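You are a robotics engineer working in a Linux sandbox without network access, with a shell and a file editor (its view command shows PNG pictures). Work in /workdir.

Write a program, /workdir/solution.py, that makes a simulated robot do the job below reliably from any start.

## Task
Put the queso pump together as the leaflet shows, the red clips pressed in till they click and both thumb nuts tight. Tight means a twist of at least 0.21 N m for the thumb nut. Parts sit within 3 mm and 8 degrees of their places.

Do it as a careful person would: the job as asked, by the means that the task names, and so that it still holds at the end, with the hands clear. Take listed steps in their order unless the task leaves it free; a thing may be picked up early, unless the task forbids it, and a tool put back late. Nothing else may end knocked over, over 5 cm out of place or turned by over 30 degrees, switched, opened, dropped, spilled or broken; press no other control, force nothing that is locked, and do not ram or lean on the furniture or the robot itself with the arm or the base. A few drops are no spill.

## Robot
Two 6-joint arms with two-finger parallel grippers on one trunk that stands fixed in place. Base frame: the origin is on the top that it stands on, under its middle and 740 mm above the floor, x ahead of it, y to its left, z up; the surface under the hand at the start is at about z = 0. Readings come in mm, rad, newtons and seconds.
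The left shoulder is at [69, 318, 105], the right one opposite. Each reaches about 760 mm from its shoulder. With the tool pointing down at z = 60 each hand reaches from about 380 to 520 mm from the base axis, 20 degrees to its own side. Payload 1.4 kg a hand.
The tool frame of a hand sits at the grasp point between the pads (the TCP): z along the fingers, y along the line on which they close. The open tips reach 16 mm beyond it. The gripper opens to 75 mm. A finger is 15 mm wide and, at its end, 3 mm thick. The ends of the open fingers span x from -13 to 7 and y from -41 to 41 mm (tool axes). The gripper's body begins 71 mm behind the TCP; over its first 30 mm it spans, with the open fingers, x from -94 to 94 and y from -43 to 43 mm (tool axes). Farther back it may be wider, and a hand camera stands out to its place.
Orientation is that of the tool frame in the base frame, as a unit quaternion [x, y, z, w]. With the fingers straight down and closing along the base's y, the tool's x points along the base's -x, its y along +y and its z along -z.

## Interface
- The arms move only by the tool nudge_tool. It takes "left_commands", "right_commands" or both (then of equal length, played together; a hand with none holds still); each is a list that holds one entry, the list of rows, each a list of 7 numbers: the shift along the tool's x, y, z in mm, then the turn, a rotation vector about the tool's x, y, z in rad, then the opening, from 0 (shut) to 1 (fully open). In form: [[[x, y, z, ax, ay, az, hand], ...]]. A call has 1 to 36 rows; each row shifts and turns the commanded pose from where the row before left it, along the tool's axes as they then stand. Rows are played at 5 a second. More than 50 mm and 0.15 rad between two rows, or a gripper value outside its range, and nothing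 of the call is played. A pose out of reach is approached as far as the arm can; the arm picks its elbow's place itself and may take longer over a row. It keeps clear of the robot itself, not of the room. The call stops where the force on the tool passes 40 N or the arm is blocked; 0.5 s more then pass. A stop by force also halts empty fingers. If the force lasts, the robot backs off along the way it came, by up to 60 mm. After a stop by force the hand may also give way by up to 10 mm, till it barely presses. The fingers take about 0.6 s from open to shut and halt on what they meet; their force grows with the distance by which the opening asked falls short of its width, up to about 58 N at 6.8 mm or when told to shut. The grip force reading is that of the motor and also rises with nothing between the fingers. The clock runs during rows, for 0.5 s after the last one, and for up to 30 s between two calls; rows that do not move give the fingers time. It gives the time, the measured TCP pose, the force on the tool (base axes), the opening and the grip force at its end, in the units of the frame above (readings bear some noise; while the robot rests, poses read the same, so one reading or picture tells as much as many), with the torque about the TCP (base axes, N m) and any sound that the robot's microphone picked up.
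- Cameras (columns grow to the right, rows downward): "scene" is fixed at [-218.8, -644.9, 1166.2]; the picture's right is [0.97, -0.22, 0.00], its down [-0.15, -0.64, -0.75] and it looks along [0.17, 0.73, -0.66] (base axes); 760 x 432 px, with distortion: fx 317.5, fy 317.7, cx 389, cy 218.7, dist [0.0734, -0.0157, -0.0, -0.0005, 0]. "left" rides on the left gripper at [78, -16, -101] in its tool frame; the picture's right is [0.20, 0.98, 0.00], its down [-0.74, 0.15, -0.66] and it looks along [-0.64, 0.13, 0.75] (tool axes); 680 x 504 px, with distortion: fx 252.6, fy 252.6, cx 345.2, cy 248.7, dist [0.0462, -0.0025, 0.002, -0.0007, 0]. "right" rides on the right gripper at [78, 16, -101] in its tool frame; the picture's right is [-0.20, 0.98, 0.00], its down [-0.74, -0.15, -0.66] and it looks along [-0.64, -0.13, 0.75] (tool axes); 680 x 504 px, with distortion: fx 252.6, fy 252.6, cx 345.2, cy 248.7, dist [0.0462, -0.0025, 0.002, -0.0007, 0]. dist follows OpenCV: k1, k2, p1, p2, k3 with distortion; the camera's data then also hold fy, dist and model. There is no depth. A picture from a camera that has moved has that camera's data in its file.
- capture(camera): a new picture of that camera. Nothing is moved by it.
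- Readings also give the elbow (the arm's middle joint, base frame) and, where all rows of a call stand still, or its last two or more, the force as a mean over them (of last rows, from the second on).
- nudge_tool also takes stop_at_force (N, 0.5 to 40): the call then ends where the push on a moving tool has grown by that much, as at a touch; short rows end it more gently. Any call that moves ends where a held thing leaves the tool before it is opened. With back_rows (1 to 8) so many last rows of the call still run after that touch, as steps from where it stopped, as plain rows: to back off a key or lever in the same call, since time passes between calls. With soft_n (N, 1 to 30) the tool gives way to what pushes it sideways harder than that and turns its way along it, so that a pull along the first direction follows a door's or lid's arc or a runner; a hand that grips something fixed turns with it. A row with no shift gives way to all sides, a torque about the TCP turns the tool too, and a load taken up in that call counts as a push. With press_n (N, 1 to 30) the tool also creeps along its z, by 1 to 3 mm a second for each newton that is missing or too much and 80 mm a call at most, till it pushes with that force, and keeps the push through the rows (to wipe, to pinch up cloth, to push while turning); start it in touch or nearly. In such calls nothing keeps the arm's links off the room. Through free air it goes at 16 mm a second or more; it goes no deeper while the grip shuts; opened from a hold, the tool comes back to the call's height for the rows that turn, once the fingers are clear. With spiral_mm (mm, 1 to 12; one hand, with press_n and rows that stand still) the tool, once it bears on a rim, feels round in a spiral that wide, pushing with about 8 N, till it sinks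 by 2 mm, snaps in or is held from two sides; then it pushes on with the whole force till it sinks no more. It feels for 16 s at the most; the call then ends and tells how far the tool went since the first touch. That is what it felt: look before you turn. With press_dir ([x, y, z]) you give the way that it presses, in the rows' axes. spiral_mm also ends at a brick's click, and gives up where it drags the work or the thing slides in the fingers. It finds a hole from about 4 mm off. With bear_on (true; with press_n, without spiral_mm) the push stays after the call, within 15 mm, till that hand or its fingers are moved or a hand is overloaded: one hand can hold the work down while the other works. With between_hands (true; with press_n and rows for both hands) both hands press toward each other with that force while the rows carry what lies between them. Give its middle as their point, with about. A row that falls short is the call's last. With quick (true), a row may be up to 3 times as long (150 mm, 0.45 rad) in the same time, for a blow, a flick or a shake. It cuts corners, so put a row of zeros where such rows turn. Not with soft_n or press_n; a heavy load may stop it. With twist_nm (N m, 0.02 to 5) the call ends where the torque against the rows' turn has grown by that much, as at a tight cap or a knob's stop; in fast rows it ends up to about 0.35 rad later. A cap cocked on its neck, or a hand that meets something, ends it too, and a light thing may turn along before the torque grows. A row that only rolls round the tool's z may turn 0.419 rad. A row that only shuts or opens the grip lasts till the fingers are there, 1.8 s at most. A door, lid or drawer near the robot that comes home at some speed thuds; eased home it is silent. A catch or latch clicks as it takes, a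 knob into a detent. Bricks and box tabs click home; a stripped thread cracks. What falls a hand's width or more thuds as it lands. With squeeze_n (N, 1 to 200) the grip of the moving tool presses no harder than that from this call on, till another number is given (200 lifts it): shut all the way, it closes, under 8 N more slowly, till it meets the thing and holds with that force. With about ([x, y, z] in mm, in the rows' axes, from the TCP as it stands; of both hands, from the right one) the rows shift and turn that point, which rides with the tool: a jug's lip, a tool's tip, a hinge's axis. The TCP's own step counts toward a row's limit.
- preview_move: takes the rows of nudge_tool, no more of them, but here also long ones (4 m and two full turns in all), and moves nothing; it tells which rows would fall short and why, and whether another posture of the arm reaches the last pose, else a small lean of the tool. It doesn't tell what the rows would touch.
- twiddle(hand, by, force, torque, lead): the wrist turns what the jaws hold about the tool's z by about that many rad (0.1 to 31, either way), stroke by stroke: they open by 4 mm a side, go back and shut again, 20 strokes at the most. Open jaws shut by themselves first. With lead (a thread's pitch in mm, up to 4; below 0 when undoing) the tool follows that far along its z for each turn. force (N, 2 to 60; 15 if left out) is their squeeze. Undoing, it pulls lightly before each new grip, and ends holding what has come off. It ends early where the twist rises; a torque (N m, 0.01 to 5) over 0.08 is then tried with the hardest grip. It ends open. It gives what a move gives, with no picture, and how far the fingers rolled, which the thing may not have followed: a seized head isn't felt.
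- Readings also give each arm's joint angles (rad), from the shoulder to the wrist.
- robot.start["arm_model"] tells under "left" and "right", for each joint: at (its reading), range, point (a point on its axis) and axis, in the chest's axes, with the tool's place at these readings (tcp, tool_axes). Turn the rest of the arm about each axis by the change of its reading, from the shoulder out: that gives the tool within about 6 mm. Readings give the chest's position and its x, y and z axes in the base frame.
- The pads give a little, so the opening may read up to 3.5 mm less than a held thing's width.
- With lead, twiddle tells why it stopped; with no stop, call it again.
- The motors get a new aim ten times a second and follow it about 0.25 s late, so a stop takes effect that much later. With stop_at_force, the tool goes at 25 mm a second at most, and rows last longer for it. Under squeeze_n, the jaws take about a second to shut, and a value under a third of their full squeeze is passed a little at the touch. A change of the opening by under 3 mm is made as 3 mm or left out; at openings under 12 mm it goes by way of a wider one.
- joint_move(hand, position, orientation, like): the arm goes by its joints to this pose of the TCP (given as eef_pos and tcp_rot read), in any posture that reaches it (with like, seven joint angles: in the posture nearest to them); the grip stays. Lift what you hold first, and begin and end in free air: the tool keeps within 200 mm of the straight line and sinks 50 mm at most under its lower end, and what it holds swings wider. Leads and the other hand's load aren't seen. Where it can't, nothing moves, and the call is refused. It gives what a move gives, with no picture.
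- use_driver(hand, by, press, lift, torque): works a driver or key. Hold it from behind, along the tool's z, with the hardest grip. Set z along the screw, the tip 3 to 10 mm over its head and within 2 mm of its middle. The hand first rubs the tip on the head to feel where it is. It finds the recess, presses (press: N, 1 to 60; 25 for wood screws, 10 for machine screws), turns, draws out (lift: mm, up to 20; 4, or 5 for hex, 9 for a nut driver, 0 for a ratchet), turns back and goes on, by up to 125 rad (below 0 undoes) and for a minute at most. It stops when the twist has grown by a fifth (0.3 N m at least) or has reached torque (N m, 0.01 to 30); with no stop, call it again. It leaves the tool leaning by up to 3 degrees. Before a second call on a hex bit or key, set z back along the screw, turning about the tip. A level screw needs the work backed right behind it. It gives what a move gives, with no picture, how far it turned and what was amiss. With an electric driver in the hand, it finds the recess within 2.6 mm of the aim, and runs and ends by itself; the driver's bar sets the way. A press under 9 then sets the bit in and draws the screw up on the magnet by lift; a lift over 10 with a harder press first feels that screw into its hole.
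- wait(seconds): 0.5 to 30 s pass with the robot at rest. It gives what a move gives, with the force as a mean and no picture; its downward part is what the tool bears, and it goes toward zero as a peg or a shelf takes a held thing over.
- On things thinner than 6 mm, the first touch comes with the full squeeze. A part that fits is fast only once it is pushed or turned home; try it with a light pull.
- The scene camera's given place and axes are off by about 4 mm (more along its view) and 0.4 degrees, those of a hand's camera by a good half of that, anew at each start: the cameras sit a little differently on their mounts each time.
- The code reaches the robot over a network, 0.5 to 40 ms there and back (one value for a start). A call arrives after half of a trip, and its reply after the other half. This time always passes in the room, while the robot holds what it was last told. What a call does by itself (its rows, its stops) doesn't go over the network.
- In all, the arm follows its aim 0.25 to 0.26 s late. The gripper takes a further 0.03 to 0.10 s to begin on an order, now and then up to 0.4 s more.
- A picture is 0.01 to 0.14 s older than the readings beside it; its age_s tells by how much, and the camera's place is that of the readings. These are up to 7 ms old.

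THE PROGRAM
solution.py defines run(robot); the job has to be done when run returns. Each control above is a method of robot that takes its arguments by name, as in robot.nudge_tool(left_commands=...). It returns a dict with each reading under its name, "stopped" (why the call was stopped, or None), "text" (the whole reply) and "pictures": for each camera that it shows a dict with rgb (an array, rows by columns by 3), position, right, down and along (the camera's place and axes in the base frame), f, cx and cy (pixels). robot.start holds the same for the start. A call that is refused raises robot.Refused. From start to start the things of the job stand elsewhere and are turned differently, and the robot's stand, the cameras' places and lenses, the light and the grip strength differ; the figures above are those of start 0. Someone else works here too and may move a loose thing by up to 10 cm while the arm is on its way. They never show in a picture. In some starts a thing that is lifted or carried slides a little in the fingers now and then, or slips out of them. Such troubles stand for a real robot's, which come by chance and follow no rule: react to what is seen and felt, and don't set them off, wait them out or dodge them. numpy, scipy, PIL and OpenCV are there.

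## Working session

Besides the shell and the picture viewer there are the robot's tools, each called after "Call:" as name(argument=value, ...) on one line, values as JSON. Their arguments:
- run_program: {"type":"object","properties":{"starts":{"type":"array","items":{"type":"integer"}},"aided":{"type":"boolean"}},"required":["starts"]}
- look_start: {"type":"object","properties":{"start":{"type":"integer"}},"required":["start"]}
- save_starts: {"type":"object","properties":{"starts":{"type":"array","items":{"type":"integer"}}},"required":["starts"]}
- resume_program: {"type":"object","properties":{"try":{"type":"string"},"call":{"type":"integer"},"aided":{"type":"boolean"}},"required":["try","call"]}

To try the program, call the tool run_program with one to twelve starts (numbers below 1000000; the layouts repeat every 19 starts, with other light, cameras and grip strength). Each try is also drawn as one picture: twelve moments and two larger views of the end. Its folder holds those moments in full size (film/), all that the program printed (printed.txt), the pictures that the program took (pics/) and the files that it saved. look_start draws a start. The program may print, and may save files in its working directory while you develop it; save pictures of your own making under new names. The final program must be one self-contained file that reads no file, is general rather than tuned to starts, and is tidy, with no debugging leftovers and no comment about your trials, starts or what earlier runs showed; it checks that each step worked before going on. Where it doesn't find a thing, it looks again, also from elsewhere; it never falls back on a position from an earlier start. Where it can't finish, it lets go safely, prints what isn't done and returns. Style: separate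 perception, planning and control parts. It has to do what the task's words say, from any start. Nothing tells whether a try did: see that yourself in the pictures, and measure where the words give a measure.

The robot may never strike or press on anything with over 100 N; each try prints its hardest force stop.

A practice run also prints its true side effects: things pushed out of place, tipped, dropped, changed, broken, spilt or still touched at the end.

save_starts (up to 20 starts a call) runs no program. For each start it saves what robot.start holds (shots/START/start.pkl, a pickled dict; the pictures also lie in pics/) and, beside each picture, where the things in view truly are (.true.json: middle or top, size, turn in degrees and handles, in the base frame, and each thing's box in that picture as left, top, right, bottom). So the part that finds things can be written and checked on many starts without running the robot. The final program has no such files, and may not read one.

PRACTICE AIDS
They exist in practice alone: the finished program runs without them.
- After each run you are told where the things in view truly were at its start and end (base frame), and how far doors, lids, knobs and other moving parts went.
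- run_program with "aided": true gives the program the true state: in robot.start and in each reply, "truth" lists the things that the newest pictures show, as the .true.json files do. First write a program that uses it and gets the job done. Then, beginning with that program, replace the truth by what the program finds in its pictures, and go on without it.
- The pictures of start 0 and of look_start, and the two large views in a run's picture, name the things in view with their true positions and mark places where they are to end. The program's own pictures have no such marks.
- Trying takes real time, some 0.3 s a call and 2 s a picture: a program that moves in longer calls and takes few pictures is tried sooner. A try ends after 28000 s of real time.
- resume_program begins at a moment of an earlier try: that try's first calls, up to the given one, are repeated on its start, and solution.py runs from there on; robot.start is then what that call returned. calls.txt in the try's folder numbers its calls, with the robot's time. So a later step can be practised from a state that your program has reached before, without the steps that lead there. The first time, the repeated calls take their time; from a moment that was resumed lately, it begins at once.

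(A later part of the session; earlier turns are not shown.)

```bash
cd /workdir && cat src/50_terrain.py src/55_grasping.py src/56_pushing.py src/58_views.py
```

```text
# ----------------------------------------------------------------------------------------------
# Planning: free space and paths
# ----------------------------------------------------------------------------------------------

class Terrain:
    """The height of everything that a hand must stay above, on a grid of 1 mm."""

    CORNER = np.array([-250.0, -950.0])
    CELLS = (1100, 1900)

    UNSEEN = 135.0

    def __init__(self, site, arms=(), without=None):
        """arms holds a model and a posture for each arm that is in the way."""
        self.heights = np.full(self.CELLS, self.UNSEEN, 'f4')
        self.widened = {}
        if site.surveyed:
            known = apply(site.board, lifted(rectangle(-800, 600, -540, 540), 0))[:, :2] - self.CORNER
            cv2.fillConvexPoly(self.heights, known[:, ::-1].astype('i4'), 0)
            for body, pose in [(BOARD, site.board)] + site.bodies(without):
                self.add(body, pose)
            for outline, top in site.heaps:
                self.add_prism(outline, top)
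        doubt = 4 if site.surveyed else 40
        depth, half_width, height = LEAFLET.corners.max(0)
        for x in np.arange(0, depth, 6):
            strip = rectangle(x - doubt, depth + 60, -half_width - doubt, half_width + doubt)
            self.add_prism(apply(site.leaflet, lifted(strip, 0))[:, :2], BOARD_TOP + (x + 6) * height / depth)
        self.add_disc(np.zeros(2), 54, 900)
        for foot in FOOT.values():
            self.add_disc(foot, 42, 75)
            self.add_prism(foot[:2] + rectangle(-36, 36, -98, 98), 55)
        for model, joints in arms:
            places = place_of(model.foot @ np.array(link_frames(joints)))
            for start, end in zip(places, places[1:]):
                self.add_prism(np.vstack([ring(75, around(12), start[:2]), ring(75, around(12), end[:2])]), 900)

    def add(self, body, pose):
        for corners in body.solids:
            corners = apply(pose, corners)
            self.add_prism(corners[:, :2], corners[:, 2].max())

    def add_disc(self, centre, radius, top):
        self.add_prism(ring(radius, around(16), centre[:2]), top)

    def add_prism(self, corners, top):
        cells = corners - self.CORNER - 0.5
        low = np.clip(cells.min(0).astype(int) - 1, 0, self.CELLS)
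        high = np.clip(cells.max(0).astype(int) + 3, 0, self.CELLS)
        window = self.heights[low[0]:high[0], low[1]:high[1]]
        if window.size:
            outline = cv2.convexHull(np.round((cells - low)[:, ::-1] * 16).astype('i4'))
            np.maximum(window, cv2.fillConvexPoly(np.zeros_like(window), outline, float(top), shift=4), out=window)

    def height_near(self, points, radius):
        """The greatest height within a radius of each point."""
        cell = 1 if radius < 5 else 2 if radius < 14 else 5
        if radius not in self.widened:
            pooled = cv2.dilate(self.heights, np.ones((cell, cell)), anchor=(0, 0))[::cell, ::cell]
            size = 2 * round(radius / cell) + 1
            self.widened[radius] = cv2.dilate(pooled, cv2.getStructuringElement(cv2.MORPH_ELLIPSE, (size, size)))
        heights = self.widened[radius]
        rows, columns = (np.clip(((points[..., axis] - self.CORNER[axis]) / cell).astype('i4'), 0, size - 1)
                         for axis, size in enumerate(heights.shape))
        return heights[rows, columns]

    def clears(self, points, beside, above):
        """Whether all points of each set keep these gaps."""
        return (points[..., 2] > self.height_near(points, beside) + above).all(-1)


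@lru_cache(maxsize=None)
def hand_points(side, opening):
    """Points on a hand: close together on the ends of the fingers, farther apart on the rest."""
    ends = fingers_body(opening, FINGER[:4]).skin(3.0)
    rest = hand_body(opening, FINGER[3:])
    camera = Body()
    lens = np.array([78, -16 if side == 'left' else 16, -101])
    housing = np.vstack([lifted(rectangle(-21, 21, -21, 21), z) for z in (0, -23)])
    camera.solid(apply(shift(lens) @ turn(Y, -40 * DEG), housing), lifted(rectangle(0, 6, -20, 20), -110))
    return ends.astype('f4'), np.vstack([rest.skin(12.0), camera.skin(12.0)]).astype('f4')


class Navigator:
    """Tells for one arm which postures are free, and finds paths between them."""

    TRANSIT = 14
    RISE = 10.0

    def __init__(self, model, terrain):
        self.model, self.terrain = model, terrain

    def free(self, joints, opening, gap, above=None, load=None):
        """For each posture, whether the hand and the points of its load keep a gap to all else."""
        above = gap if above is None else above
        frames = [(self.model.foot @ frame).astype('f4') for frame in link_frames(joints)]
        wrist = np.stack([apply(frames[2], (150, 0, 40)), place_of(frames[3]), place_of(frames[4]),
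                          apply(frames[4], (0, 0, 55))], axis=1)
        ends, rest = hand_points(self.model.side, round(opening))
        free = self.terrain.clears(wrist, 42, 40)
        for points, beside, over in ((rest, gap + 6, above + 2), (ends, gap, above), (load, gap + 2, above)):
            if points is not None and free.any():
                turns = np.swapaxes(frames[6][free, :3, :3], 1, 2)
                points = points.astype('f4') @ turns + frames[6][free, None, :3, 3]
                free[free] = self.terrain.clears(points, beside, over)
        if free.any():
            on_upper_arm = apply(inverse(frames[1][free]) @ frames[6][free], rest[::3])
            on_upper_arm[..., 2] -= np.clip(on_upper_arm[..., 2], 0, LINKS[2, 2])
            free[free] = norm(on_upper_arm, axis=-1).min(-1) > 42 + gap / 2
        return free

    def in_reach(self, joints, room=0.05):
        """Whether postures keep off the joints' limits, and the wrist off the arm's own axis."""
        with np.errstate(invalid='ignore'):
            pitches = np.cumsum(joints[..., 1:4], -1)
            out = (LINKS[1, 0] + LINKS[2, 2] * np.sin(pitches[..., 0]) + LINKS[3, 0] * np.cos(pitches[..., 1])
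                   + LINKS[3, 2] * np.sin(pitches[..., 1]) + LINKS[4, 0] * np.cos(pitches[..., 2]))
            return (self.model.room(joints) > room) & (out > 45) & (joints[..., 2] > -1.05)

    def above(self, tool, height):
        """The posture at a height over a pose, or as near to that as the arm gets."""
        postures = self.model.solve(shift(np.outer(np.arange(0, height + 1, 5), way_up(tool))) @ tool)
        return postures[np.cumprod(self.in_reach(postures, 0.03)).sum() - 1]

    def aloft(self, postures, opening, gap, load):
        """Whether postures are fit to travel in: free, and above any part that was moved unseen."""
        tips = apply(self.model.tool(postures), FINGERTIP)
        return tips[:, 2].min() > BOARD_TOP + 26 + gap and self.free(postures, opening, gap, load=load).all()

    def ascent(self, joints, opening, load):
        """Postures that lead up from one, and aside if need be, until there is room to travel."""
        path = [joints]
        while len(path) < 25:
            if self.aloft(path[-1][None], opening, self.TRANSIT, load):
                return path
            tool = self.model.tool(path[-1])
            higher = self.model.solve(shift(self.RISE * way_up(tool)) @ tool)
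            path.append(higher if self.in_reach(higher, 0.02) else self.model.raised(path[-1], self.RISE))
        for by in (20, 40, 70):
            for count in range(4, len(path), 3):
                aside = self.model.solve(shift(lifted(ring(by, around(8)), 0)) @ self.model.tool(path[count]))
                for posture in aside[self.in_reach(aside, 0.02)]:
                    if self.aloft(np.array([posture]), opening, self.TRANSIT, load):
                        return path[:count + 1] + [posture]
        return path[:8]

    def passable(self, path, opening, load):
        postures = between(np.array(path), 0.04)
        return (self.model.room(postures) > 0).all() and self.aloft(postures, opening, self.TRANSIT - 4, load)

    def route(self, start, goal, opening, load=None):
        """A path of postures that rises from the start and comes straight down on the goal."""
        up, down = self.ascent(start, opening, load), self.ascent(goal, opening, load)
        for vias in self.detours(up[-1], down[-1]):
            if self.passable([up[-1], *vias, down[-1]], opening, load):
                return np.array(up + vias + down[::-1])
        raise Setback('no free path for the ' + self.model.side + ' arm')

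    def detours(self, start, goal):
        """Ever longer ways round whatever lies between two postures."""
        yield []
        for height in (25, 50, 80, 120, 170):
            first, middle, last = (self.model.raised(q, height) for q in (start, (start + goal) / 2, goal))
            yield from ([middle], [first], [last], [first, last], [first, middle, last])
        chance = np.random.default_rng(0)
        for _ in range(300):
            aloft = np.array([0, -0.3, 0.2, 1.1, 0, 0]) + chance.normal(0, 0.3, 6)
            first, last = (np.r_[q[0], aloft[1:5], q[5]] for q in (start, goal))
            lift = chance.uniform(0, 80)
            yield [self.model.raised(start, lift), first, last, self.model.raised(goal, lift)]


def way_up(tools):
    """The steepest direction in which fingers can leave what lies between them."""
    closing = tools[..., :3, 1]
    return unit(Z - closing * closing[..., 2:])


def between(path, step):
    """A path of postures with more of them put in, so that no joint moves by more than a step."""
    lengths = np.r_[0, np.cumsum(np.abs(np.diff(path, axis=0)).max(1))]
    return along(path, lengths, np.union1d(lengths, np.arange(0, lengths[-1], step)))


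def along(path, lengths, stations):
    return np.column_stack([np.interp(stations, lengths, angles) for angles in path.T])
# ----------------------------------------------------------------------------------------------
# Planning: grasps, and places to put a part down and take it anew
# ----------------------------------------------------------------------------------------------

@dataclass(eq=False)
class Reach:
    """An arm at a part: the part's pose, the grasp, and how far the fingers may open there."""
    cost: float
    side: str = None
    pose: np.ndarray = None
    grasp: Grasp = None
    opening: float = None
    seat: int = None
    lift: float = 0.0                # how far above its place the part has to be let go

    @property
    def tool(self):
        return self.pose @ self.grasp.pose


class Reaches:
    """What it costs one arm to have a part in each of some poses with each of some grasps."""

    FITS = ((14, 4, 2.0, 0.0), (12, 3, 0.8, 0.5), (7, 2, 0.8, 1.2), (5, 1, 0.3, 3.0))   # slack, gap beside and below, cost

    def __init__(self, navigator, kind, poses, grasps, rise, slant=6 * DEG, mounting=False):
        """The arm must also get higher by rise; the fingers' line may leave the level by slant."""
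        self.side, self.grasps = navigator.model.side, grasps
        self.poses = poses[:, None] @ kind.symmetries
        tools = self.poses[:, :, None] @ np.array([grasp.pose for grasp in grasps])
        lean, tip = np.pi - tilt_of(tools), np.arcsin(np.abs(tools[..., 2, 1]).clip(0, 1))
        upright = self.poses[..., None, 2, 2] > (0.9 if mounting and not kind.reversible else -2)
        index = np.nonzero((lean < 62 * DEG) & (tip < slant) & upright)
        tools = tools[index]
        postures = np.array([navigator.model.solve(shift(up * way_up(tools)) @ tools) for up in (0, rise / 2, rise)])
        costs = (np.array([grasp.cost + mounting * grasp.mounting_cost for grasp in grasps])[index[2]]
                 + (lean[index] / (24 * DEG if mounting else 45 * DEG)) ** 3 + (tip[index] / (20 * DEG)) ** 2
                 + 0.04 / np.maximum(navigator.model.room(postures).min(0), 0.03))
        self.index, self.postures = index, postures[-1]
        widths = np.array([grasp.width for grasp in grasps])[index[2]]
        waiting = navigator.in_reach(postures).all(0)
        self.costs, self.openings = np.full(lean.shape, np.inf), np.zeros(lean.shape)
        for slack, beside, below, cost in self.FITS:
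            for width in np.unique(widths[waiting]):
                free = waiting & (widths == width)
                for height in postures[:2]:
                    free[free] = navigator.free(height[free], width + slack, beside, below)
                waiting &= ~free
                found = tuple(axis[free] for axis in index)
                self.costs[found], self.openings[found] = costs[free] + cost, width + slack

    def by_pose(self, onward):
        """For each pose the least cost, given what each grasp costs from there on."""
        return (self.costs.min(1) + onward).min(1, initial=np.inf)

    def by_grasp(self, onward):
        """For each grasp the least cost, given what each pose costs from there on."""
        return (self.costs.min(1) + np.reshape(onward, (-1, 1))).min(0, initial=np.inf)

    def cheapest(self, onward=0.0, arm=None, count=25):
        """The cheapest reaches; onward is added to the table of costs, as is the arm's way there."""
        costs = self.costs + onward
        if arm and arm.side == self.side:
            costs = costs + np.minimum(self.ways(arm.aim), 0.4)
        elif arm:
            costs = costs + 0.8
        order = np.argsort(costs, axis=None)[:count]
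        return [Reach(costs[index], self.side, self.poses[index[:2]], self.grasps[index[2]], self.openings[index], index[0])
                for index in zip(*np.unravel_index(order, costs.shape)) if np.isfinite(costs[index])]

    def ways(self, joints):
        ways = np.zeros(self.costs.shape)
        ways[self.index] = 1.5 * np.nan_to_num(np.abs(self.postures - joints).max(1))
        return ways


class Planner:
    """Finds the cheapest chain of grasps that brings a part of one kind to an open seat."""

    REGRASP = 3.0
    GOOD_ENOUGH = 6.0
    LIFTS = (0.0, 2.0, 4.5)

    def __init__(self, site, navigators, kind):
        self.site, self.navigators, self.kind = site, navigators, kind
        self.open_seats, self.terrain = site.open_seats(kind), next(iter(navigators.values())).terrain

    def at_seats(self, side, grasps, lift=0.0):
        seats = shift(lift * Z) @ np.array([self.site.seat(self.kind, index) for index in self.open_seats])
        return Reaches(self.navigators[side], self.kind, seats, grasps, self.kind.entry + 10 - lift, mounting=True)

    def at_stops(self, side, grasps, lift=0.0):
        return Reaches(self.navigators[side], self.kind, shift(lift * Z) @ self.stops, grasps, 25)

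    def spots(self):
        """Roomy places on the board, spread over what the arms reach with ease."""
        centre = place_of(self.site.board)[:2]
        places = Grid(centre - (260, 320), centre + (60, 320), 10.0).places.reshape(-1, 2)
        room = np.zeros(len(places))
        for radius in range(25, 110, 15):
            room[self.terrain.height_near(places, radius) < BOARD_TOP + 3] = radius
        room[self.site.inside_board(places) < 45] = 0
        radii = np.array([norm(places - navigator.model.foot[:2, 3], axis=1) for navigator in self.navigators.values()])
        spots = []
        for wanted in [*np.abs(radii - 260), *np.abs(radii - 340), *np.abs(radii - 300), radii.max(0), radii.max(0)]:
            worth = np.where(room >= 40, room - 0.4 * wanted, -np.inf)
            if np.isfinite(worth.max()):
                spots.append(places[worth.argmax()])
                room[norm(places - spots[-1], axis=1) < 70] = 0
        return spots

    @cached_property
    def stops(self):
        """The poses in which the part may be put down on its way."""
        turns = self.kind.lying(30 * DEG)
        poses = np.vstack([self.kind.laid(turns, spot, BOARD_TOP) for spot in self.spots()] + [np.zeros((0, 4, 4))])
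        return poses[self.terrain.clears(apply(poses, self.kind.skin), 8, -2)]

    @cached_property
    def mounting(self):
        """For each arm, what it costs to put the part in with each grasp."""
        return {side: self.at_seats(side, self.kind.grasps).by_grasp(0) for side in self.navigators}

    @cached_property
    def by_stops(self):
        """The cost still to come at each stop, and with each grasp of each arm."""
        tables = {side: self.at_stops(side, self.kind.grasps) for side in self.navigators}
        holding = dict(self.mounting)
        for _ in range(4):
            lying = self.REGRASP + np.min([tables[side].by_pose(holding[side]) for side in tables], axis=0)
            holding = {side: np.minimum(holding[side], tables[side].by_grasp(lying)) for side in tables}
        return lying, holding

    def picks(self, pose, sides, working):
        """The best ways to take the part where it lies."""
        tables = [Reaches(self.navigators[side], self.kind, self.kind.tidied(pose)[None], self.kind.grasps, 25, 40 * DEG)
                  for side in sides or self.navigators]
        reaches = [reach for table in tables for reach in table.cheapest(self.mounting[table.side], working)]
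        if not any(reach.cost < self.GOOD_ENOUGH for reach in reaches) and len(self.stops):
            reaches = [reach for table in tables for reach in table.cheapest(self.by_stops[1][table.side], working)]
        return reaches

    def places(self, arm, grasp, to_seat=True):
        """Where best to take the part that an arm holds: to a seat, or to a stop."""
        def lowered(reaches, lift, seats):
            return [replace(reach, cost=reach.cost + lift / 2, pose=shift(-lift * Z) @ reach.pose,
                            seat=seats and seats[reach.seat], lift=lift) for reach in reaches]

        reaches = []
        for lift in self.LIFTS if to_seat else ():
            reaches += lowered(self.at_seats(arm.side, [grasp], lift).cheapest(), lift, self.open_seats)
        if not any(reach.cost < self.GOOD_ENOUGH for reach in reaches) and len(self.stops):
            onward = np.minimum(self.by_stops[0], 50)[:, None, None]
            for lift in self.LIFTS:
                reaches += lowered(self.at_stops(arm.side, [grasp], lift).cheapest(onward), lift, None)
        return sorted(reaches, key=lambda reach: reach.cost)

    def stroke(self, seat, working):
        """The best stroke for a nut: an arm, its opening, and the tool's poses in clockwise order."""
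        best, grasps = (np.inf,), [grasp for grasp in self.kind.grasps if not grasp.cost]
        for side, navigator in self.navigators.items():
            table = Reaches(navigator, self.kind, (seat @ shift(2 * Z))[None], grasps, 24, mounting=True)
            count = len(self.kind.symmetries)
            for length in range(2, count // 2 + 2):
                runs = (np.arange(count)[:, None] - np.arange(length)) % count
                costs = table.costs[0, runs].max(1) + 24 / (length - 1) + 0.5 * (side != working.side)
                first, which = np.unravel_index(costs.argmin(), costs.shape)
                if costs[first, which] < best[0]:
                    best = (costs[first, which], side, table.openings[0, runs[first], which].min(),
                            table.poses[0, runs[first]] @ grasps[which].pose)
        if len(best) == 1:
            raise Setback('no hand can turn it')
        return best[1:]
# ----------------------------------------------------------------------------------------------
# Planning: pushing a part out of a place where no grasp reaches it
# ----------------------------------------------------------------------------------------------

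@dataclass
class Push:
    """An arm's fingertips start at a pose beside a part, and move it by a shift."""
    side: str
    start: np.ndarray
    shift: np.ndarray

    OPENING = 6.0
    RUN_UP = 15.0

    @property
    def tools(self):
        return shift(np.outer(np.linspace(0, 1, 7), self.shift + self.RUN_UP * unit(self.shift))) @ self.start


def pushes(planner, part, beside):
    """Ways to push a part, those that leave it easiest to take first.

    The planner's terrain lacks the part; the navigators in beside have it in theirs.
    """
    shifts = clear_shifts(planner, part)
    if not len(shifts):
        return
    yaws = np.array([0, -30, 30, 45] if part.kind.alike else [0]) * DEG
    ends = np.array([moved(part.pose, np.r_[yaw * Z, by], part.middle) for by in shifts for yaw in yaws])
    ends = planner.site.settled(part.kind, ends)
    costs = np.min([Reaches(navigator, part.kind, ends, part.kind.grasps, 25, 40 * DEG).by_pose(0)
                    for navigator in planner.navigators.values()], axis=0)
    costs = np.minimum(costs, 6).reshape(-1, len(yaws)).mean(1) + np.abs(norm(shifts, axis=1) - 50) / 100
    room = np.min([norm(part.middle + shifts - foot, axis=1) for foot in (*FOOT.values(), np.zeros(3))], axis=0)
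    for index in np.argsort(costs + np.maximum(160 - room, 0) / 40):
        for side, navigator in planner.navigators.items():
            push = push_by(navigator, beside[side], part, shifts[index])
            if push:
                yield push


def clear_shifts(planner, part):
    """The shifts by which a part can slide without meeting anything or climbing the board's edge."""
    site, terrain, shifts = planner.site, planner.terrain, []
    for way in lifted(ring(1, yaw_of(site.board) + around(12)), 0):
        for length in (25, 50, 80, 110):
            poses = shift(np.outer(np.linspace(0, length, 12), way)) @ part.pose
            depths, skin = site.depth(part.kind, poses), apply(poses[2:], part.kind.skin)
            climb = (depths - np.minimum.accumulate(depths)).max()
            if climb < 3 and terrain.height_near(skin, 4).max() < BOARD_TOP + 2:
                shifts.append(length * way)
    return np.array(shifts)


def push_by(navigator, beside, part, by):
    """The most upright push with which an arm can shift a part like this; None if there is none."""
    way, skin = unit(by), apply(part.pose, part.kind.skin)
    in_line = skin[np.abs((skin - part.middle) @ np.cross(Z, way)) < 9]
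    tip = part.middle + (((in_line - part.middle) @ way).min() - Push.RUN_UP) * way
    tip[2] = navigator.terrain.height_near(tip + np.outer(np.linspace(0, norm(by) + Push.RUN_UP, 20), way), 8).max() + 2.5
    if tip[2] > in_line[:, 2].max() - 5:
        return None
    for gap in (4, 2):
        for lean in np.arange(0, 46, 15) * DEG:
            turns = (turn(Z, around(12 if lean else 1))[:, None] @ turn(Y, lean) @ turn(Z, around(24)) @ DOWN).reshape(-1, 4, 4)
            options = [Push(navigator.model.side, start, by) for start in shift(tip + 6 * np.sin(lean) * Z) @ turns @ shift(-FINGERTIP)]
            tools = np.array([push.tools for push in options]).swapaxes(0, 1)
            postures = navigator.model.solve(np.array([shift(25 * way_up(tools[0])) @ tools[0], *tools]))
            free = navigator.in_reach(postures).all(0)
            for index, station in enumerate(postures):
                free[free] = (beside if index < 2 else navigator).free(station[free], Push.OPENING, gap, 0.5)
            if free.any():
                return options[np.where(free, navigator.model.room(postures).min(0), -1).argmax()]
    return None
# ----------------------------------------------------------------------------------------------
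# Planning: views
# ----------------------------------------------------------------------------------------------

def fan_of_views(navigator, board):
    """Postures in which a camera sweeps the board, once rolled to each side."""
    foot = navigator.model.foot
    low, high = np.clip(np.arctan2(board[1, 3] + np.array([-330, 330]) - foot[1, 3], 130), -65 * DEG, 65 * DEG)
    swings = np.linspace(high, low, int(np.ceil((high - low) / (33 * DEG))) + 1)
    sweeps = [turn(Z, swings[::way]) @ shift((240, 0, 200)) @ turn(Y, -14 * DEG) @ turn(Z, way * np.pi / 2) @ DOWN
              for way in (1, -1)]
    return usable(navigator, foot @ np.vstack(sweeps))


def usable(navigator, tools):
    postures = navigator.model.solve(tools)
    postures = postures[navigator.in_reach(postures, 0.08)]
    return postures[navigator.free(postures, FULL_OPENING, navigator.TRANSIT + 4)]


def views_of(navigator, target, distances=(190, 250)):
    """Postures from which the camera has a point in the clear part of its picture."""
    turns = [turn(Z, around(12)) @ turn(Y, pitch * DEG) @ turn(X, roll * DEG) @ DOWN
             for pitch in (-35, -20, -5, 10, 25) for roll in (-25, 0, 25)]
    sights = place_of(navigator.model.mount) + np.outer(distances, apply(turn(Y, -15 * DEG), Z))
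    return usable(navigator, (shift(target) @ np.vstack(turns)[:, None] @ shift(-sights)).reshape(-1, 4, 4))


def varied(postures, known, count):
    """Postures that differ as much as can be from the known ones and each other, as a short tour."""
    chosen, tour = list(known), [known[-1]]
    for _ in range(min(count, len(postures))):
        gaps = [norm((postures - other) * (1, 1, 1, 1, 1, 0.35), axis=1) for other in chosen]
        chosen.append(postures[np.min(gaps, 0).argmax()])
    waiting = chosen[len(known):]
    while waiting:
        tour.append(waiting.pop(np.argmin([np.abs(other - tour[-1]).max() for other in waiting])))
    return tour[1:]


def next_view(navigator, here, points, screens, eyes=(), facing=Z):
    """A posture near the present one that shows the points on a face, from a side that the eyes lack."""
    model, target = navigator.model, points.mean(0)
    postures = views_of(navigator, target, (150, 190, 240, 320))
    toward = place_of(model.tool(postures) @ model.camera) - target
    costs = 0.5 * np.abs(postures - here).max(1) + norm(toward, axis=1) / 150 + 4 * np.maximum(0.75 - np.abs(unit(toward) @ facing), 0)
    for eye in eyes:
        costs += 5 * np.maximum(0.6 - norm(unit(toward) - unit(eye - target), axis=1), 0)
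    best = (np.inf, None)
    for index in np.argsort(costs)[:60]:
        if costs[index] < best[0]:
            hidden = 1 - Picture.imagined(model, postures[index]).shows(points, screens).mean()
            best = min(best, (costs[index] + 5 * hidden, postures[index]), key=lambda pair: pair[0])
    return best
```

```bash
cd /workdir && cat src/70_control.py src/75_touch.py src/80_crew.py src/82_finding.py
```

```text
# ----------------------------------------------------------------------------------------------
# Control
# ----------------------------------------------------------------------------------------------

class Arm:
    """Drives one arm along true joint angles, making up for its errors and its friction."""

    LAG = np.array([4.0, 8.5, 8.0, 9.5, 9.0, 7.5]) * 1e-3      # behind the command, from friction
    DRAG = np.array([0, 0, 0, 0.09, 0.09, 0.09])               # s that the wrist trails the rest
    ROW_TIME, MOST_ROWS = 0.2, 36

    def __init__(self, robot, side):
        self.robot, self.side = robot, side
        start = robot.start
        tool = shift(start[side + '_eef_pos'])
        tool[:3, :3] = Rotation.from_quat(start[side + '_tcp_rot']).as_matrix()
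        picture = Picture(start['pictures'][side])
        self.model = ArmModel(side, start['arm_model'][side]['range'], inverse(tool) @ picture.pose, picture)
        self.opening, self.sounds = FULL_OPENING, ''
        self.read(start)
        self.trust_reading()

    def read(self, reply):
        """Takes the motors' angles from a reply, sharpened by the finer reading of the TCP."""
        angles = np.array(reply[self.side + '_joint angles'])[READ_JOINTS]
        angles = (angles - UPRIGHT_READING) * MIRROR[self.side]
        miss = reply[self.side + '_eef_pos'] - FOOT[self.side] - place_of(link_frames(angles)[6])
        rates = jacobian(angles)[3:]
        self.motors = angles + np.linalg.solve(rates.T @ rates + 170 ** 2 * np.eye(6), rates.T @ miss)
        self.width = reply[self.side + '_gripper_width']
        self.force = np.array(reply[self.side + '_wrist_force'])
        self.torque = np.array(reply[self.side + '_torque'])
        self.sounds += str(reply.get('heard', ''))
        self.reply = reply

    def trust_reading(self):
        """Takes the arm to be commanded to where it is."""
        self.command = self.motors.copy()
        self.aim, self.aimed_heading = self.joints, np.zeros(6)

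    def trust_command(self):
        """Works out anew what the command aims at, after the model has changed."""
        motors = self.command - self.LAG * self.aimed_heading
        self.aim = motors + self.model.slip(motors, self.aimed_heading)

    @property
    def heading(self):
        return np.clip((self.command - self.motors) / self.LAG, -1, 1)

    @property
    def joints(self):
        return self.motors + self.model.slip(self.motors, self.heading)

    @property
    def tool(self):
        return self.model.tool(self.joints)

    def picture(self):
        shot = self.robot.capture(camera=self.side)['pictures'][self.side]
        return Picture(shot, self.model, self.motors, self.heading, self.width)

    def send(self, rows, **options):
        self.read(self.robot.nudge_tool(**{self.side + '_commands': [rows]}, **options))
        return self.reply['stopped'] or ('fell short' if 'out of reach' in self.reply['text'] else None)

    def rows_to(self, commands):
        """The rows that take the commanded pose through these postures."""
        tools = link_frames(np.vstack([self.command, commands]))[6]
        rows = []
        for step in inverse(tools[:-1]) @ tools[1:]:
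            count = int(max(norm(place_of(step)) / 49, norm(turn_of(step)) / 0.148)) + 1
            part = turn_of(step) / count
            for index in range(count):
                by = apply(turn(part, -index), place_of(step) / count)
                rows.append([*map(float, by), *map(float, part), self.opening / FULL_OPENING])
        return rows

    def commands_for(self, postures):
        """Motor commands that bring the true angles through postures, one in each row's time."""
        steps = np.diff(np.vstack([self.aim, postures]), axis=0)
        headings = []
        for step in steps:
            self.aimed_heading = np.clip(self.aimed_heading + step / 0.003, -1, 1)
            headings.append(self.aimed_heading)
        self.aim, headings = postures[-1], np.array(headings)
        commands = postures - self.model.slip(postures - self.model.errors[:6], headings) + self.LAG * headings
        return commands + self.DRAG * np.vstack([steps[1:], np.zeros(6)]) / self.ROW_TIME

    def play(self, postures, rest=0):
        """Goes through postures, one to a row, then rests for some rows."""
        commands = self.commands_for(np.array(postures))
        commands = np.vstack([commands] + [commands[-1]] * rest)
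        rows = self.rows_to(np.clip(commands, self.model.low + 0.004, self.model.high - 0.004))
        self.command = np.clip(commands[-1], self.model.low + 0.004, self.model.high - 0.004)
        for first in range(0, len(rows), self.MOST_ROWS):
            trouble = self.send(rows[first:first + self.MOST_ROWS])
            if trouble and 'left the tool' in trouble:
                self.trust_reading()
                raise Slipped('it has slipped in the fingers')
            if trouble:
                self.find_command()
                raise Setback(f'the {self.side} arm was stopped: {trouble}')

    def follow(self, path, speed=1.0, rest=0):
        """Goes along a path, easing in and out; speed is a share of the greatest."""
        path = between(np.vstack([self.aim, path]), 0.03)
        if len(path) > 1:
            tools = link_frames(path)[6]
            steps = inverse(tools[:-1]) @ tools[1:]
            rows = np.max([norm(place_of(steps), axis=1) / 42, norm(turn_of(steps), axis=1) / 0.125,
                           np.abs(np.diff(path, axis=0)).max(1) / 0.17], axis=0) / speed
            lengths = np.r_[0, np.cumsum(rows)]
            count = np.arange(1, int(lengths[-1]) + 4)
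            paces = np.minimum(np.minimum(count, count[::-1]) / 3, 1)
            path = along(path, lengths, np.cumsum(paces) / paces.sum() * lengths[-1])
        self.play(path, rest=rest)

    def may_reach(self, tool):
        """Whether the robot lets the hand come down on a pose that lies near its own body."""
        postures = self.model.solve(shift(np.outer((25, 12, -1), way_up(tool))) @ tool)
        if min(norm((place_of(tool) - foot)[:2]) for foot in (*FOOT.values(), np.zeros(3))) > 230:
            return True
        aloft = np.array([postures[0, 0], -0.2, 0.3, 1.2, 0, 0])
        path = between(np.vstack([self.aim, (self.aim[0], *aloft[1:]), aloft, self.model.raised(postures[0], 60), postures]), 0.6)
        tools = link_frames(np.vstack([self.command, path[1:] - self.model.errors[:6]]))[6]
        opening = self.width / FULL_OPENING
        rows = [[*map(float, place_of(step)), *map(float, turn_of(step)), min(opening, 0.6)] for step in inverse(tools[:-1]) @ tools[1:]]
        text = self.robot.preview_move(**{self.side + '_commands': [rows[-self.MOST_ROWS:]]})['text']
        return not any(f'row {len(rows) - back}:' in text for back in range(3))

    def find_command(self):
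        """After a stop the command is unknown: rises a little and sets it anew."""
        rise = link_frames(self.motors)[6][2, :3] * 6
        self.send([[*map(float, rise), 0, 0, 0, self.opening / FULL_OPENING]] * 3)
        self.anchor()

    def anchor(self):
        """Commands the arm to where it is read to be."""
        here = self.motors
        tool = shift(FOOT[self.side]) @ link_frames(here)[6]
        try:
            self.read(self.robot.joint_move(
                hand=self.side, position=place_of(tool).tolist(),
                orientation=Rotation.from_matrix(tool[:3, :3]).as_quat().tolist(),
                like=[float(angle) for angle in self.reply[self.side + '_joint angles']]))
        except self.robot.Refused:
            pass
        self.trust_reading()
        self.command = here

    def grip(self, opening, squeeze=None):
        """Opens the fingers to a width or, with a squeeze in N, shuts them on what lies between."""
        self.opening = float(np.clip(opening, 0, FULL_OPENING))
        self.send(self.rows_to([self.command] * 2), **({'squeeze_n': squeeze} if squeeze else {}))
# ----------------------------------------------------------------------------------------------
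# Control: the last millimetres
# ----------------------------------------------------------------------------------------------

def line_of(arm, tool, direction, heights):
    """The postures that have the tool at some heights above a pose."""
    postures = arm.model.solve(shift(np.outer(heights, direction)) @ tool)
    if (arm.model.room(postures) <= 0).any():
        raise Setback(f'a pose is out of the {arm.side} arm\'s reach')
    return postures


def land(arm, tool, height):
    """Comes down on a pose from a height, again if it is missed; gives the miss that is left."""
    trim = np.zeros(6)
    for start in (height, 12, 12):
        postures = line_of(arm, tool, way_up(tool), np.linspace(start, 0, 5))
        arm.follow(postures[:1] + trim, 0.3)
        arm.follow(postures + trim, 0.11, rest=1)
        miss = apply(arm.tool, FINGERTIP) - apply(tool, FINGERTIP)
        if norm(miss[:2]) < 2.2 and abs(miss[2]) < 1.2:
            break
        trim += np.clip(postures[-1] - arm.joints, -0.012, 0.012)
    return miss


class RunUp:
    """Comes down on a pose the same way each time, so that friction leaves the same miss.

    Every joint is given a way of its own to go, also those that the descent hardly needs.
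    """

    LEAST = np.array([0.014, 0.012, 0.012, 0.025, 0.03, 0.03])
    SPEED = 0.06

    def __init__(self, arm, tool, direction):
        self.arm, self.direction, self.trim = arm, direction, np.zeros(6)
        at, below = line_of(arm, tool, direction, (0, -6))
        self.offset = np.copysign(np.maximum(np.abs(at - below) * 14 / 6, self.LEAST), at - below)

    def start(self, tool):
        posture = line_of(self.arm, tool, self.direction, [0])[0] + self.trim + self.offset
        return np.clip(posture, self.arm.model.low + self.arm.model.errors[:6], self.arm.model.high + self.arm.model.errors[:6])

    def to(self, tool, beyond=0.0):
        """Stops at the pose, and learns from the miss, or goes on through it."""
        postures = line_of(self.arm, tool, self.direction, np.linspace(0, -beyond, 4))
        self.arm.follow([self.start(tool)], 0.25)
        self.arm.follow(postures + self.trim, self.SPEED, rest=2)
        if not beyond:
            self.trim += postures[0] - self.arm.joints

    def down(self, tool, depth, speed=0.12):
        """Goes on from where it is to a depth below the pose."""
        reached = (place_of(tool) - place_of(self.arm.model.tool(self.arm.aim - self.trim))) @ self.direction
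        self.arm.follow(line_of(self.arm, tool, self.direction, -np.linspace(reached, depth, 6)) + self.trim, speed, rest=1)

    def insert(self, tool, gap, way):
        """Goes down from a pose, over a gap and on into a fit; tells how far it has got into that."""
        def sunk():
            return (place_of(tool) - place_of(self.arm.tool)) @ self.direction - gap

        for depth in [depth for depth in (8, 15, 25, 35, 45) if depth < way - 1 or depth == 8] + [way + 2]:
            if depth == 8:
                self.to(tool, gap + depth)
            else:
                self.down(tool, gap + depth)
            for radius in (3, 5, 7):
                if sunk() < min(depth - 3, way - 2.5):
                    self.wiggle(radius)
            if sunk() < depth - 6.5:
                break
        return sunk()

    def wiggle(self, radius):
        """Circles once round the present aim, so that a part which bears on a rim can slip in."""
        centre = self.arm.aim
        angles = np.linspace(0, 3 * np.pi, 19)[1:]
        circle = lifted(ring(1, angles), 0) * radius * np.minimum(1, np.minimum(angles, angles[-1] - angles) / 1.5)[:, None]
        self.arm.play(centre + circle @ np.linalg.inv(jacobian(centre))[:, 3:].T, rest=1)


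def strain_for(arm, force, point):
    """How much farther the joints must be commanded for the hand to push with a force at a point."""
    lever = point - place_of(arm.tool)
    return jacobian(arm.joints).T @ np.r_[np.cross(lever, force), force] / 1000 / STIFFNESS


def press(arm, direction, point, most):
    """Pushes ever harder at a point till a click is heard, and eases off; tells whether it was."""
    rest, start = arm.aim, place_of(arm.tool)
    for force in np.arange(6, most + 1, 4):
        if has_clicked(arm) or (place_of(arm.tool) - start) @ direction > 9:
            break
        arm.follow([rest + strain_for(arm, force * direction, point)], 0.1, rest=1)
    arm.follow([rest], 0.2)
    return has_clicked(arm)


def has_clicked(arm):
    return 'snap' in arm.sounds or 'click' in arm.sounds


class Screwing:
    """Turns a nut stroke by stroke.  While it runs, the fingers slip before its thread can strip."""

    RUNNING_SQUEEZE = 28.0
    MET, TIGHT = 0.19, 0.48           # twists in N m as they read, with the wrist's friction

    def __init__(self, arm, tools, opening, axis):
        self.arm, self.opening, self.axis = arm, opening, axis
        self.postures = arm.model.solve(tools)
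        self.sunk = arm.model.solve(shift(np.outer(np.linspace(0, -2, len(tools)), axis[:3, 2])) @ tools)
        self.span = np.abs(turn_of(tools[1:] @ inverse(tools[:-1])) @ axis[:3, 2]).sum()

    @property
    def twist(self):
        """With which the hand turns the nut clockwise."""
        lever = (place_of(self.arm.tool) - place_of(self.axis)) / 1000
        return (self.arm.torque + np.cross(lever, self.arm.force)) @ self.axis[:3, 2]

    def take(self, squeeze):
        self.arm.grip(0, squeeze)
        if not 24 < self.arm.width < 33:
            raise Setback(f'the fingers shut to {self.arm.width:.0f} mm beside the nut')

    def go_back(self):
        self.arm.grip(self.opening)
        reached = norm(self.postures - self.arm.aim, axis=1).argmin()
        self.arm.follow(self.postures[reached::-1], 1.15)

    def stroke(self):
        """Turns the nut through the whole span; tells whether it has come to bear on something."""
        self.take(self.RUNNING_SQUEEZE)
        try:
            self.arm.follow(self.sunk, 1.15)
            met = self.twist > self.MET
        except Slipped:
            met = True
        self.go_back()
        return met

    def screw(self, turns):
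        """Goes on for so many turns at most; tells whether the nut got tight."""
        return any(self.stroke() and self.tighten() for _ in range(int(turns * 2 * np.pi / self.span) + 1))

    def tighten(self):
        """Goes on in short steps with the hardest grip; tells whether the twist got high enough."""
        self.take(200)
        lengths, twists = np.linspace(0, self.span, len(self.postures)), [0]
        for angle in np.arange(0.03, min(self.span, 0.8), 0.03):
            self.arm.play(along(self.postures, lengths, [angle]), rest=1)
            twists.append(self.twist)
            if min(twists[-2:]) > self.TIGHT - 0.12 and twists[-1] > self.TIGHT:
                break
        self.go_back()
        return max(twists) > self.TIGHT
# ----------------------------------------------------------------------------------------------
# Control: both arms at the site
# ----------------------------------------------------------------------------------------------

@dataclass
class Held:
    """A part in a hand."""
    arm: Arm
    kind: Kind
    grasp: Grasp
    origin: Reach

    @property
    def pose(self):
        return self.arm.tool @ inverse(self.grasp.pose)

    @property
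    def load(self):
        return apply(inverse(self.grasp.pose), self.kind.skin)


class Crew:
    """The two arms at the site: one works while the other waits out of the way."""

    PARKED = {'left': np.array([0.7, -0.55, 0.55, 1.1, 0, 0]), 'right': np.array([-0.7, -0.55, 0.55, 1.1, 0, 0])}

    def __init__(self, robot, site):
        self.site = site
        self.arms = {side: Arm(robot, side) for side in FOOT}
        self.ready = []              # the arms that are calibrated
        self.working = None
        self.held = None

    def navigator(self, arm, without=None):
        """For an arm once it has its turn."""
        others = [(other.model, self.PARKED[other.side] if other is self.working else other.aim)
                  for other in self.arms.values() if other is not arm]
        return Navigator(arm.model, Terrain(self.site, others, without))

    def planner(self, kind, without=None):
        return Planner(self.site, {arm.side: self.navigator(arm, without) for arm in self.ready}, kind)

    def park(self):
        if self.working:
            self.go(self.working, self.PARKED[self.working.side], FULL_OPENING)
            self.working = None

    def rise(self, arm, opening=0.0):
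        """Lifts a hand till it has room to travel, even with its fingers so far open."""
        path = self.navigator(arm).ascent(arm.aim, max(opening, arm.width), self.held and self.held.load)
        if len(path) > 1:
            arm.follow(path, 0.35)

    def go(self, arm, posture, opening=None, rest=0):
        """Takes an arm to a posture, round all that is in the way."""
        if arm is not self.working:
            self.park()
            self.working = arm
        self.rise(arm, opening or 0.0)
        route = self.navigator(arm).route(arm.aim, posture, opening or arm.width, self.held and self.held.load)
        arm.opening = opening or arm.opening
        arm.follow(route, 0.8 if self.held else 1.0, rest)

    def pictures_from(self, arm, postures):
        pictures = []
        for posture in postures:
            try:
                self.go(arm, posture, None if self.held else FULL_OPENING, rest=2)
                pictures.append(arm.picture())
            except Setback as setback:
                print(setback)
        return pictures

    def look_at(self, points, eyes=(), without=None, facing=Z):
        """A picture of some points, by the working arm unless the other sees them much better."""
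        screens, views = self.site.screens(points.mean(0), without), []
        for arm in [self.held.arm] if self.held else self.ready:
            cost, posture = next_view(self.navigator(arm), arm.aim, points, screens, eyes, facing)
            views.append((cost + 1.5 * (arm is not self.working), arm, posture))
        cost, arm, posture = min(views, key=lambda view: view[0])
        return self.pictures_from(arm, [posture]) if np.isfinite(cost) else []

    def look_around(self, points, count, without=None, known=(), facing=Z):
        """Pictures of some points from several sides."""
        pictures = []
        for _ in range(count):
            pictures += self.look_at(points, [picture.eye for picture in [*known, *pictures]], without, facing)
        return pictures
# ----------------------------------------------------------------------------------------------
# Job: finding things
# ----------------------------------------------------------------------------------------------

def find_board(robot):
    """The board's rough pose, from the scene camera."""
    board = search_board([Picture(robot.start['pictures']['scene'])])
    if board is None:
        board = search_board([Picture(robot.capture(camera='scene')['pictures']['scene'])])
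    if board is None:
        raise Setback('the board is not in view')
    return board


def survey(crew):
    """Finds the housing and the parts, and calibrates the arms that are near them."""
    site, pictures, middle = crew.site, [], crew.site.board[1, 3]
    for side in sorted(FOOT, key=lambda side: abs(FOOT[side][1] - middle)):
        if not crew.ready or abs(FOOT[side][1] - middle) < 480:
            pictures += calibrate(crew, crew.arms[side])
    site.heaps, site.surveyed = find_cloth(pictures, site), True
    mosaic = Mosaic(pictures, site, site.area)
    for kind in (TUBE, COVER, RETAINER, ROTOR, BUSH, CLIP, NUT, ROLLER):
        search_parts(kind, len(kind.seats), mosaic, site)
    for kind in STEPS:
        while len(site.loose(kind)) < len(kind.seats) and hunt(crew, kind, None, pictures, 4):
            pass


def calibrate(crew, arm):
    """Takes pictures of the board and the housing with one arm, and fits that arm's errors."""
    site, calibration, first = crew.site, Calibration(arm.model), not crew.ready
    crew.park()
    crew.rise(arm)
    arm.anchor()
    navigator = crew.navigator(arm)
    pictures = crew.pictures_from(arm, fan_of_views(navigator, site.board))
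    picture, fit = search_housing(pictures, site.board)
    for spot in apply(site.board, [(-130, 0, 80), (-130, -170, 80), (-130, 170, 80)]):
        if not fit:
            pictures += crew.pictures_from(arm, varied(views_of(navigator, spot, (280, 340)), [arm.aim], 3))
            picture, fit = search_housing(pictures[-3:], site.board)
    if not fit:
        raise Setback('the housing is not in view')
    if first:
        site.housing = shift((*place_of(fit.pose)[:2], BOARD_TOP)) @ turn(Z, yaw_of(fit.pose))
    calibration.landmark(HOUSING, site.housing, (0.03, 0.03, *LEVEL[2:]) if first else FIXED)
    calibration.add(HOUSING, picture, fit)
    calibration.solve()
    calibration.use_housing(pictures)
    views = views_of(navigator, apply(calibration.poses[HOUSING], RACE_TOP * Z))
    pictures += crew.pictures_from(arm, varied(views, [arm.aim], 9))
    calibration.use_housing(pictures)
    site.housing = calibration.poses[HOUSING]
    if first:
        site.board = search_board(pictures)
        if site.board is None:
            raise Setback('the board is not in view')
        site.board = fit_edges(BOARD, site.board, pictures, LEVEL, (8, 6, 4, 3, 2), site.furniture).pose
        overhangs = site.inside_board(apply(site.housing, HOUSING.corners)).min() < -20
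        calibration.spreads[HOUSING] = (0.03, 0.03, 0.2, 30, 30, 3) if overhangs else LEVEL
    calibration.landmark(BOARD, site.board, LEVEL if first else FIXED)
    for _ in range(3):
        calibration.use_board(pictures, site.furniture)
    site.housing, site.board = calibration.poses[HOUSING], calibration.poses[BOARD]
    arm.trust_command()
    crew.ready.append(arm)
    return pictures


def find_housing_again(crew):
    """Looks from high up for the housing, which has been moved."""
    site, arm = crew.site, crew.working
    site.surveyed, pictures = False, []
    try:
        for distances in ((250, 300), (300, 360)):
            views = views_of(crew.navigator(arm), apply(site.housing, RACE_TOP * Z), distances)
            pictures += crew.pictures_from(arm, varied(views, [arm.aim], 3))
            _, fit = search_housing(pictures, site.board)
            if fit:
                level = shift((*place_of(fit.pose)[:2], site.housing[2, 3])) @ turn(Z, yaw_of(fit.pose))
                return site.move_housing(fit_edges(HOUSING, level, pictures, (0.01, 0.01, 0.2, 30, 30, 1)).pose)
    finally:
        site.surveyed = True
    raise Setback('the housing is not in view')


def hunt(crew, kind, last_seen, pictures, rounds=8):
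    """Looks for one more part, near where it was last seen and then all over; tells whether it is found."""
    site, known = crew.site, len(crew.site.parts)
    places = Grid(*site.area, 20.0).places.reshape(-1, 2)
    places = np.c_[places, site.surface(places) + 10]
    places = places[crew.navigator(crew.working).terrain.height_near(places, 5) < places[:, 2] + 40]
    worth = 1.0 * (np.min([norm(places - FOOT[arm.side], axis=1) for arm in crew.ready], 0) < 580)
    if last_seen is not None:
        worth *= 0.05 + np.exp(-0.5 * (norm(places[:, :2] - last_seen[:2], axis=1) / 80) ** 2)
    neighbours = norm(places[:, None, :2] - places[:, :2], axis=2) < 60

    def count_in(new):
        for picture in new:
            worth[picture.shows(places, site.furniture) & (norm(places - picture.eye, axis=1) < 400)] *= 0.4

    count_in(pictures)
    for _ in range(rounds):
        for _ in range(3):
            near = neighbours[(neighbours @ worth).argmax()]
            new = crew.look_at(places[near & (worth >= np.median(worth[near]))], [picture.eye for picture in pictures[-2:]])
            pictures += new
            worth[near] *= 0.6
            count_in(new)
        search_parts(kind, 1, Mosaic(pictures, site, site.area), site)
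        if len(site.parts) > known:
            return True
    return False
```

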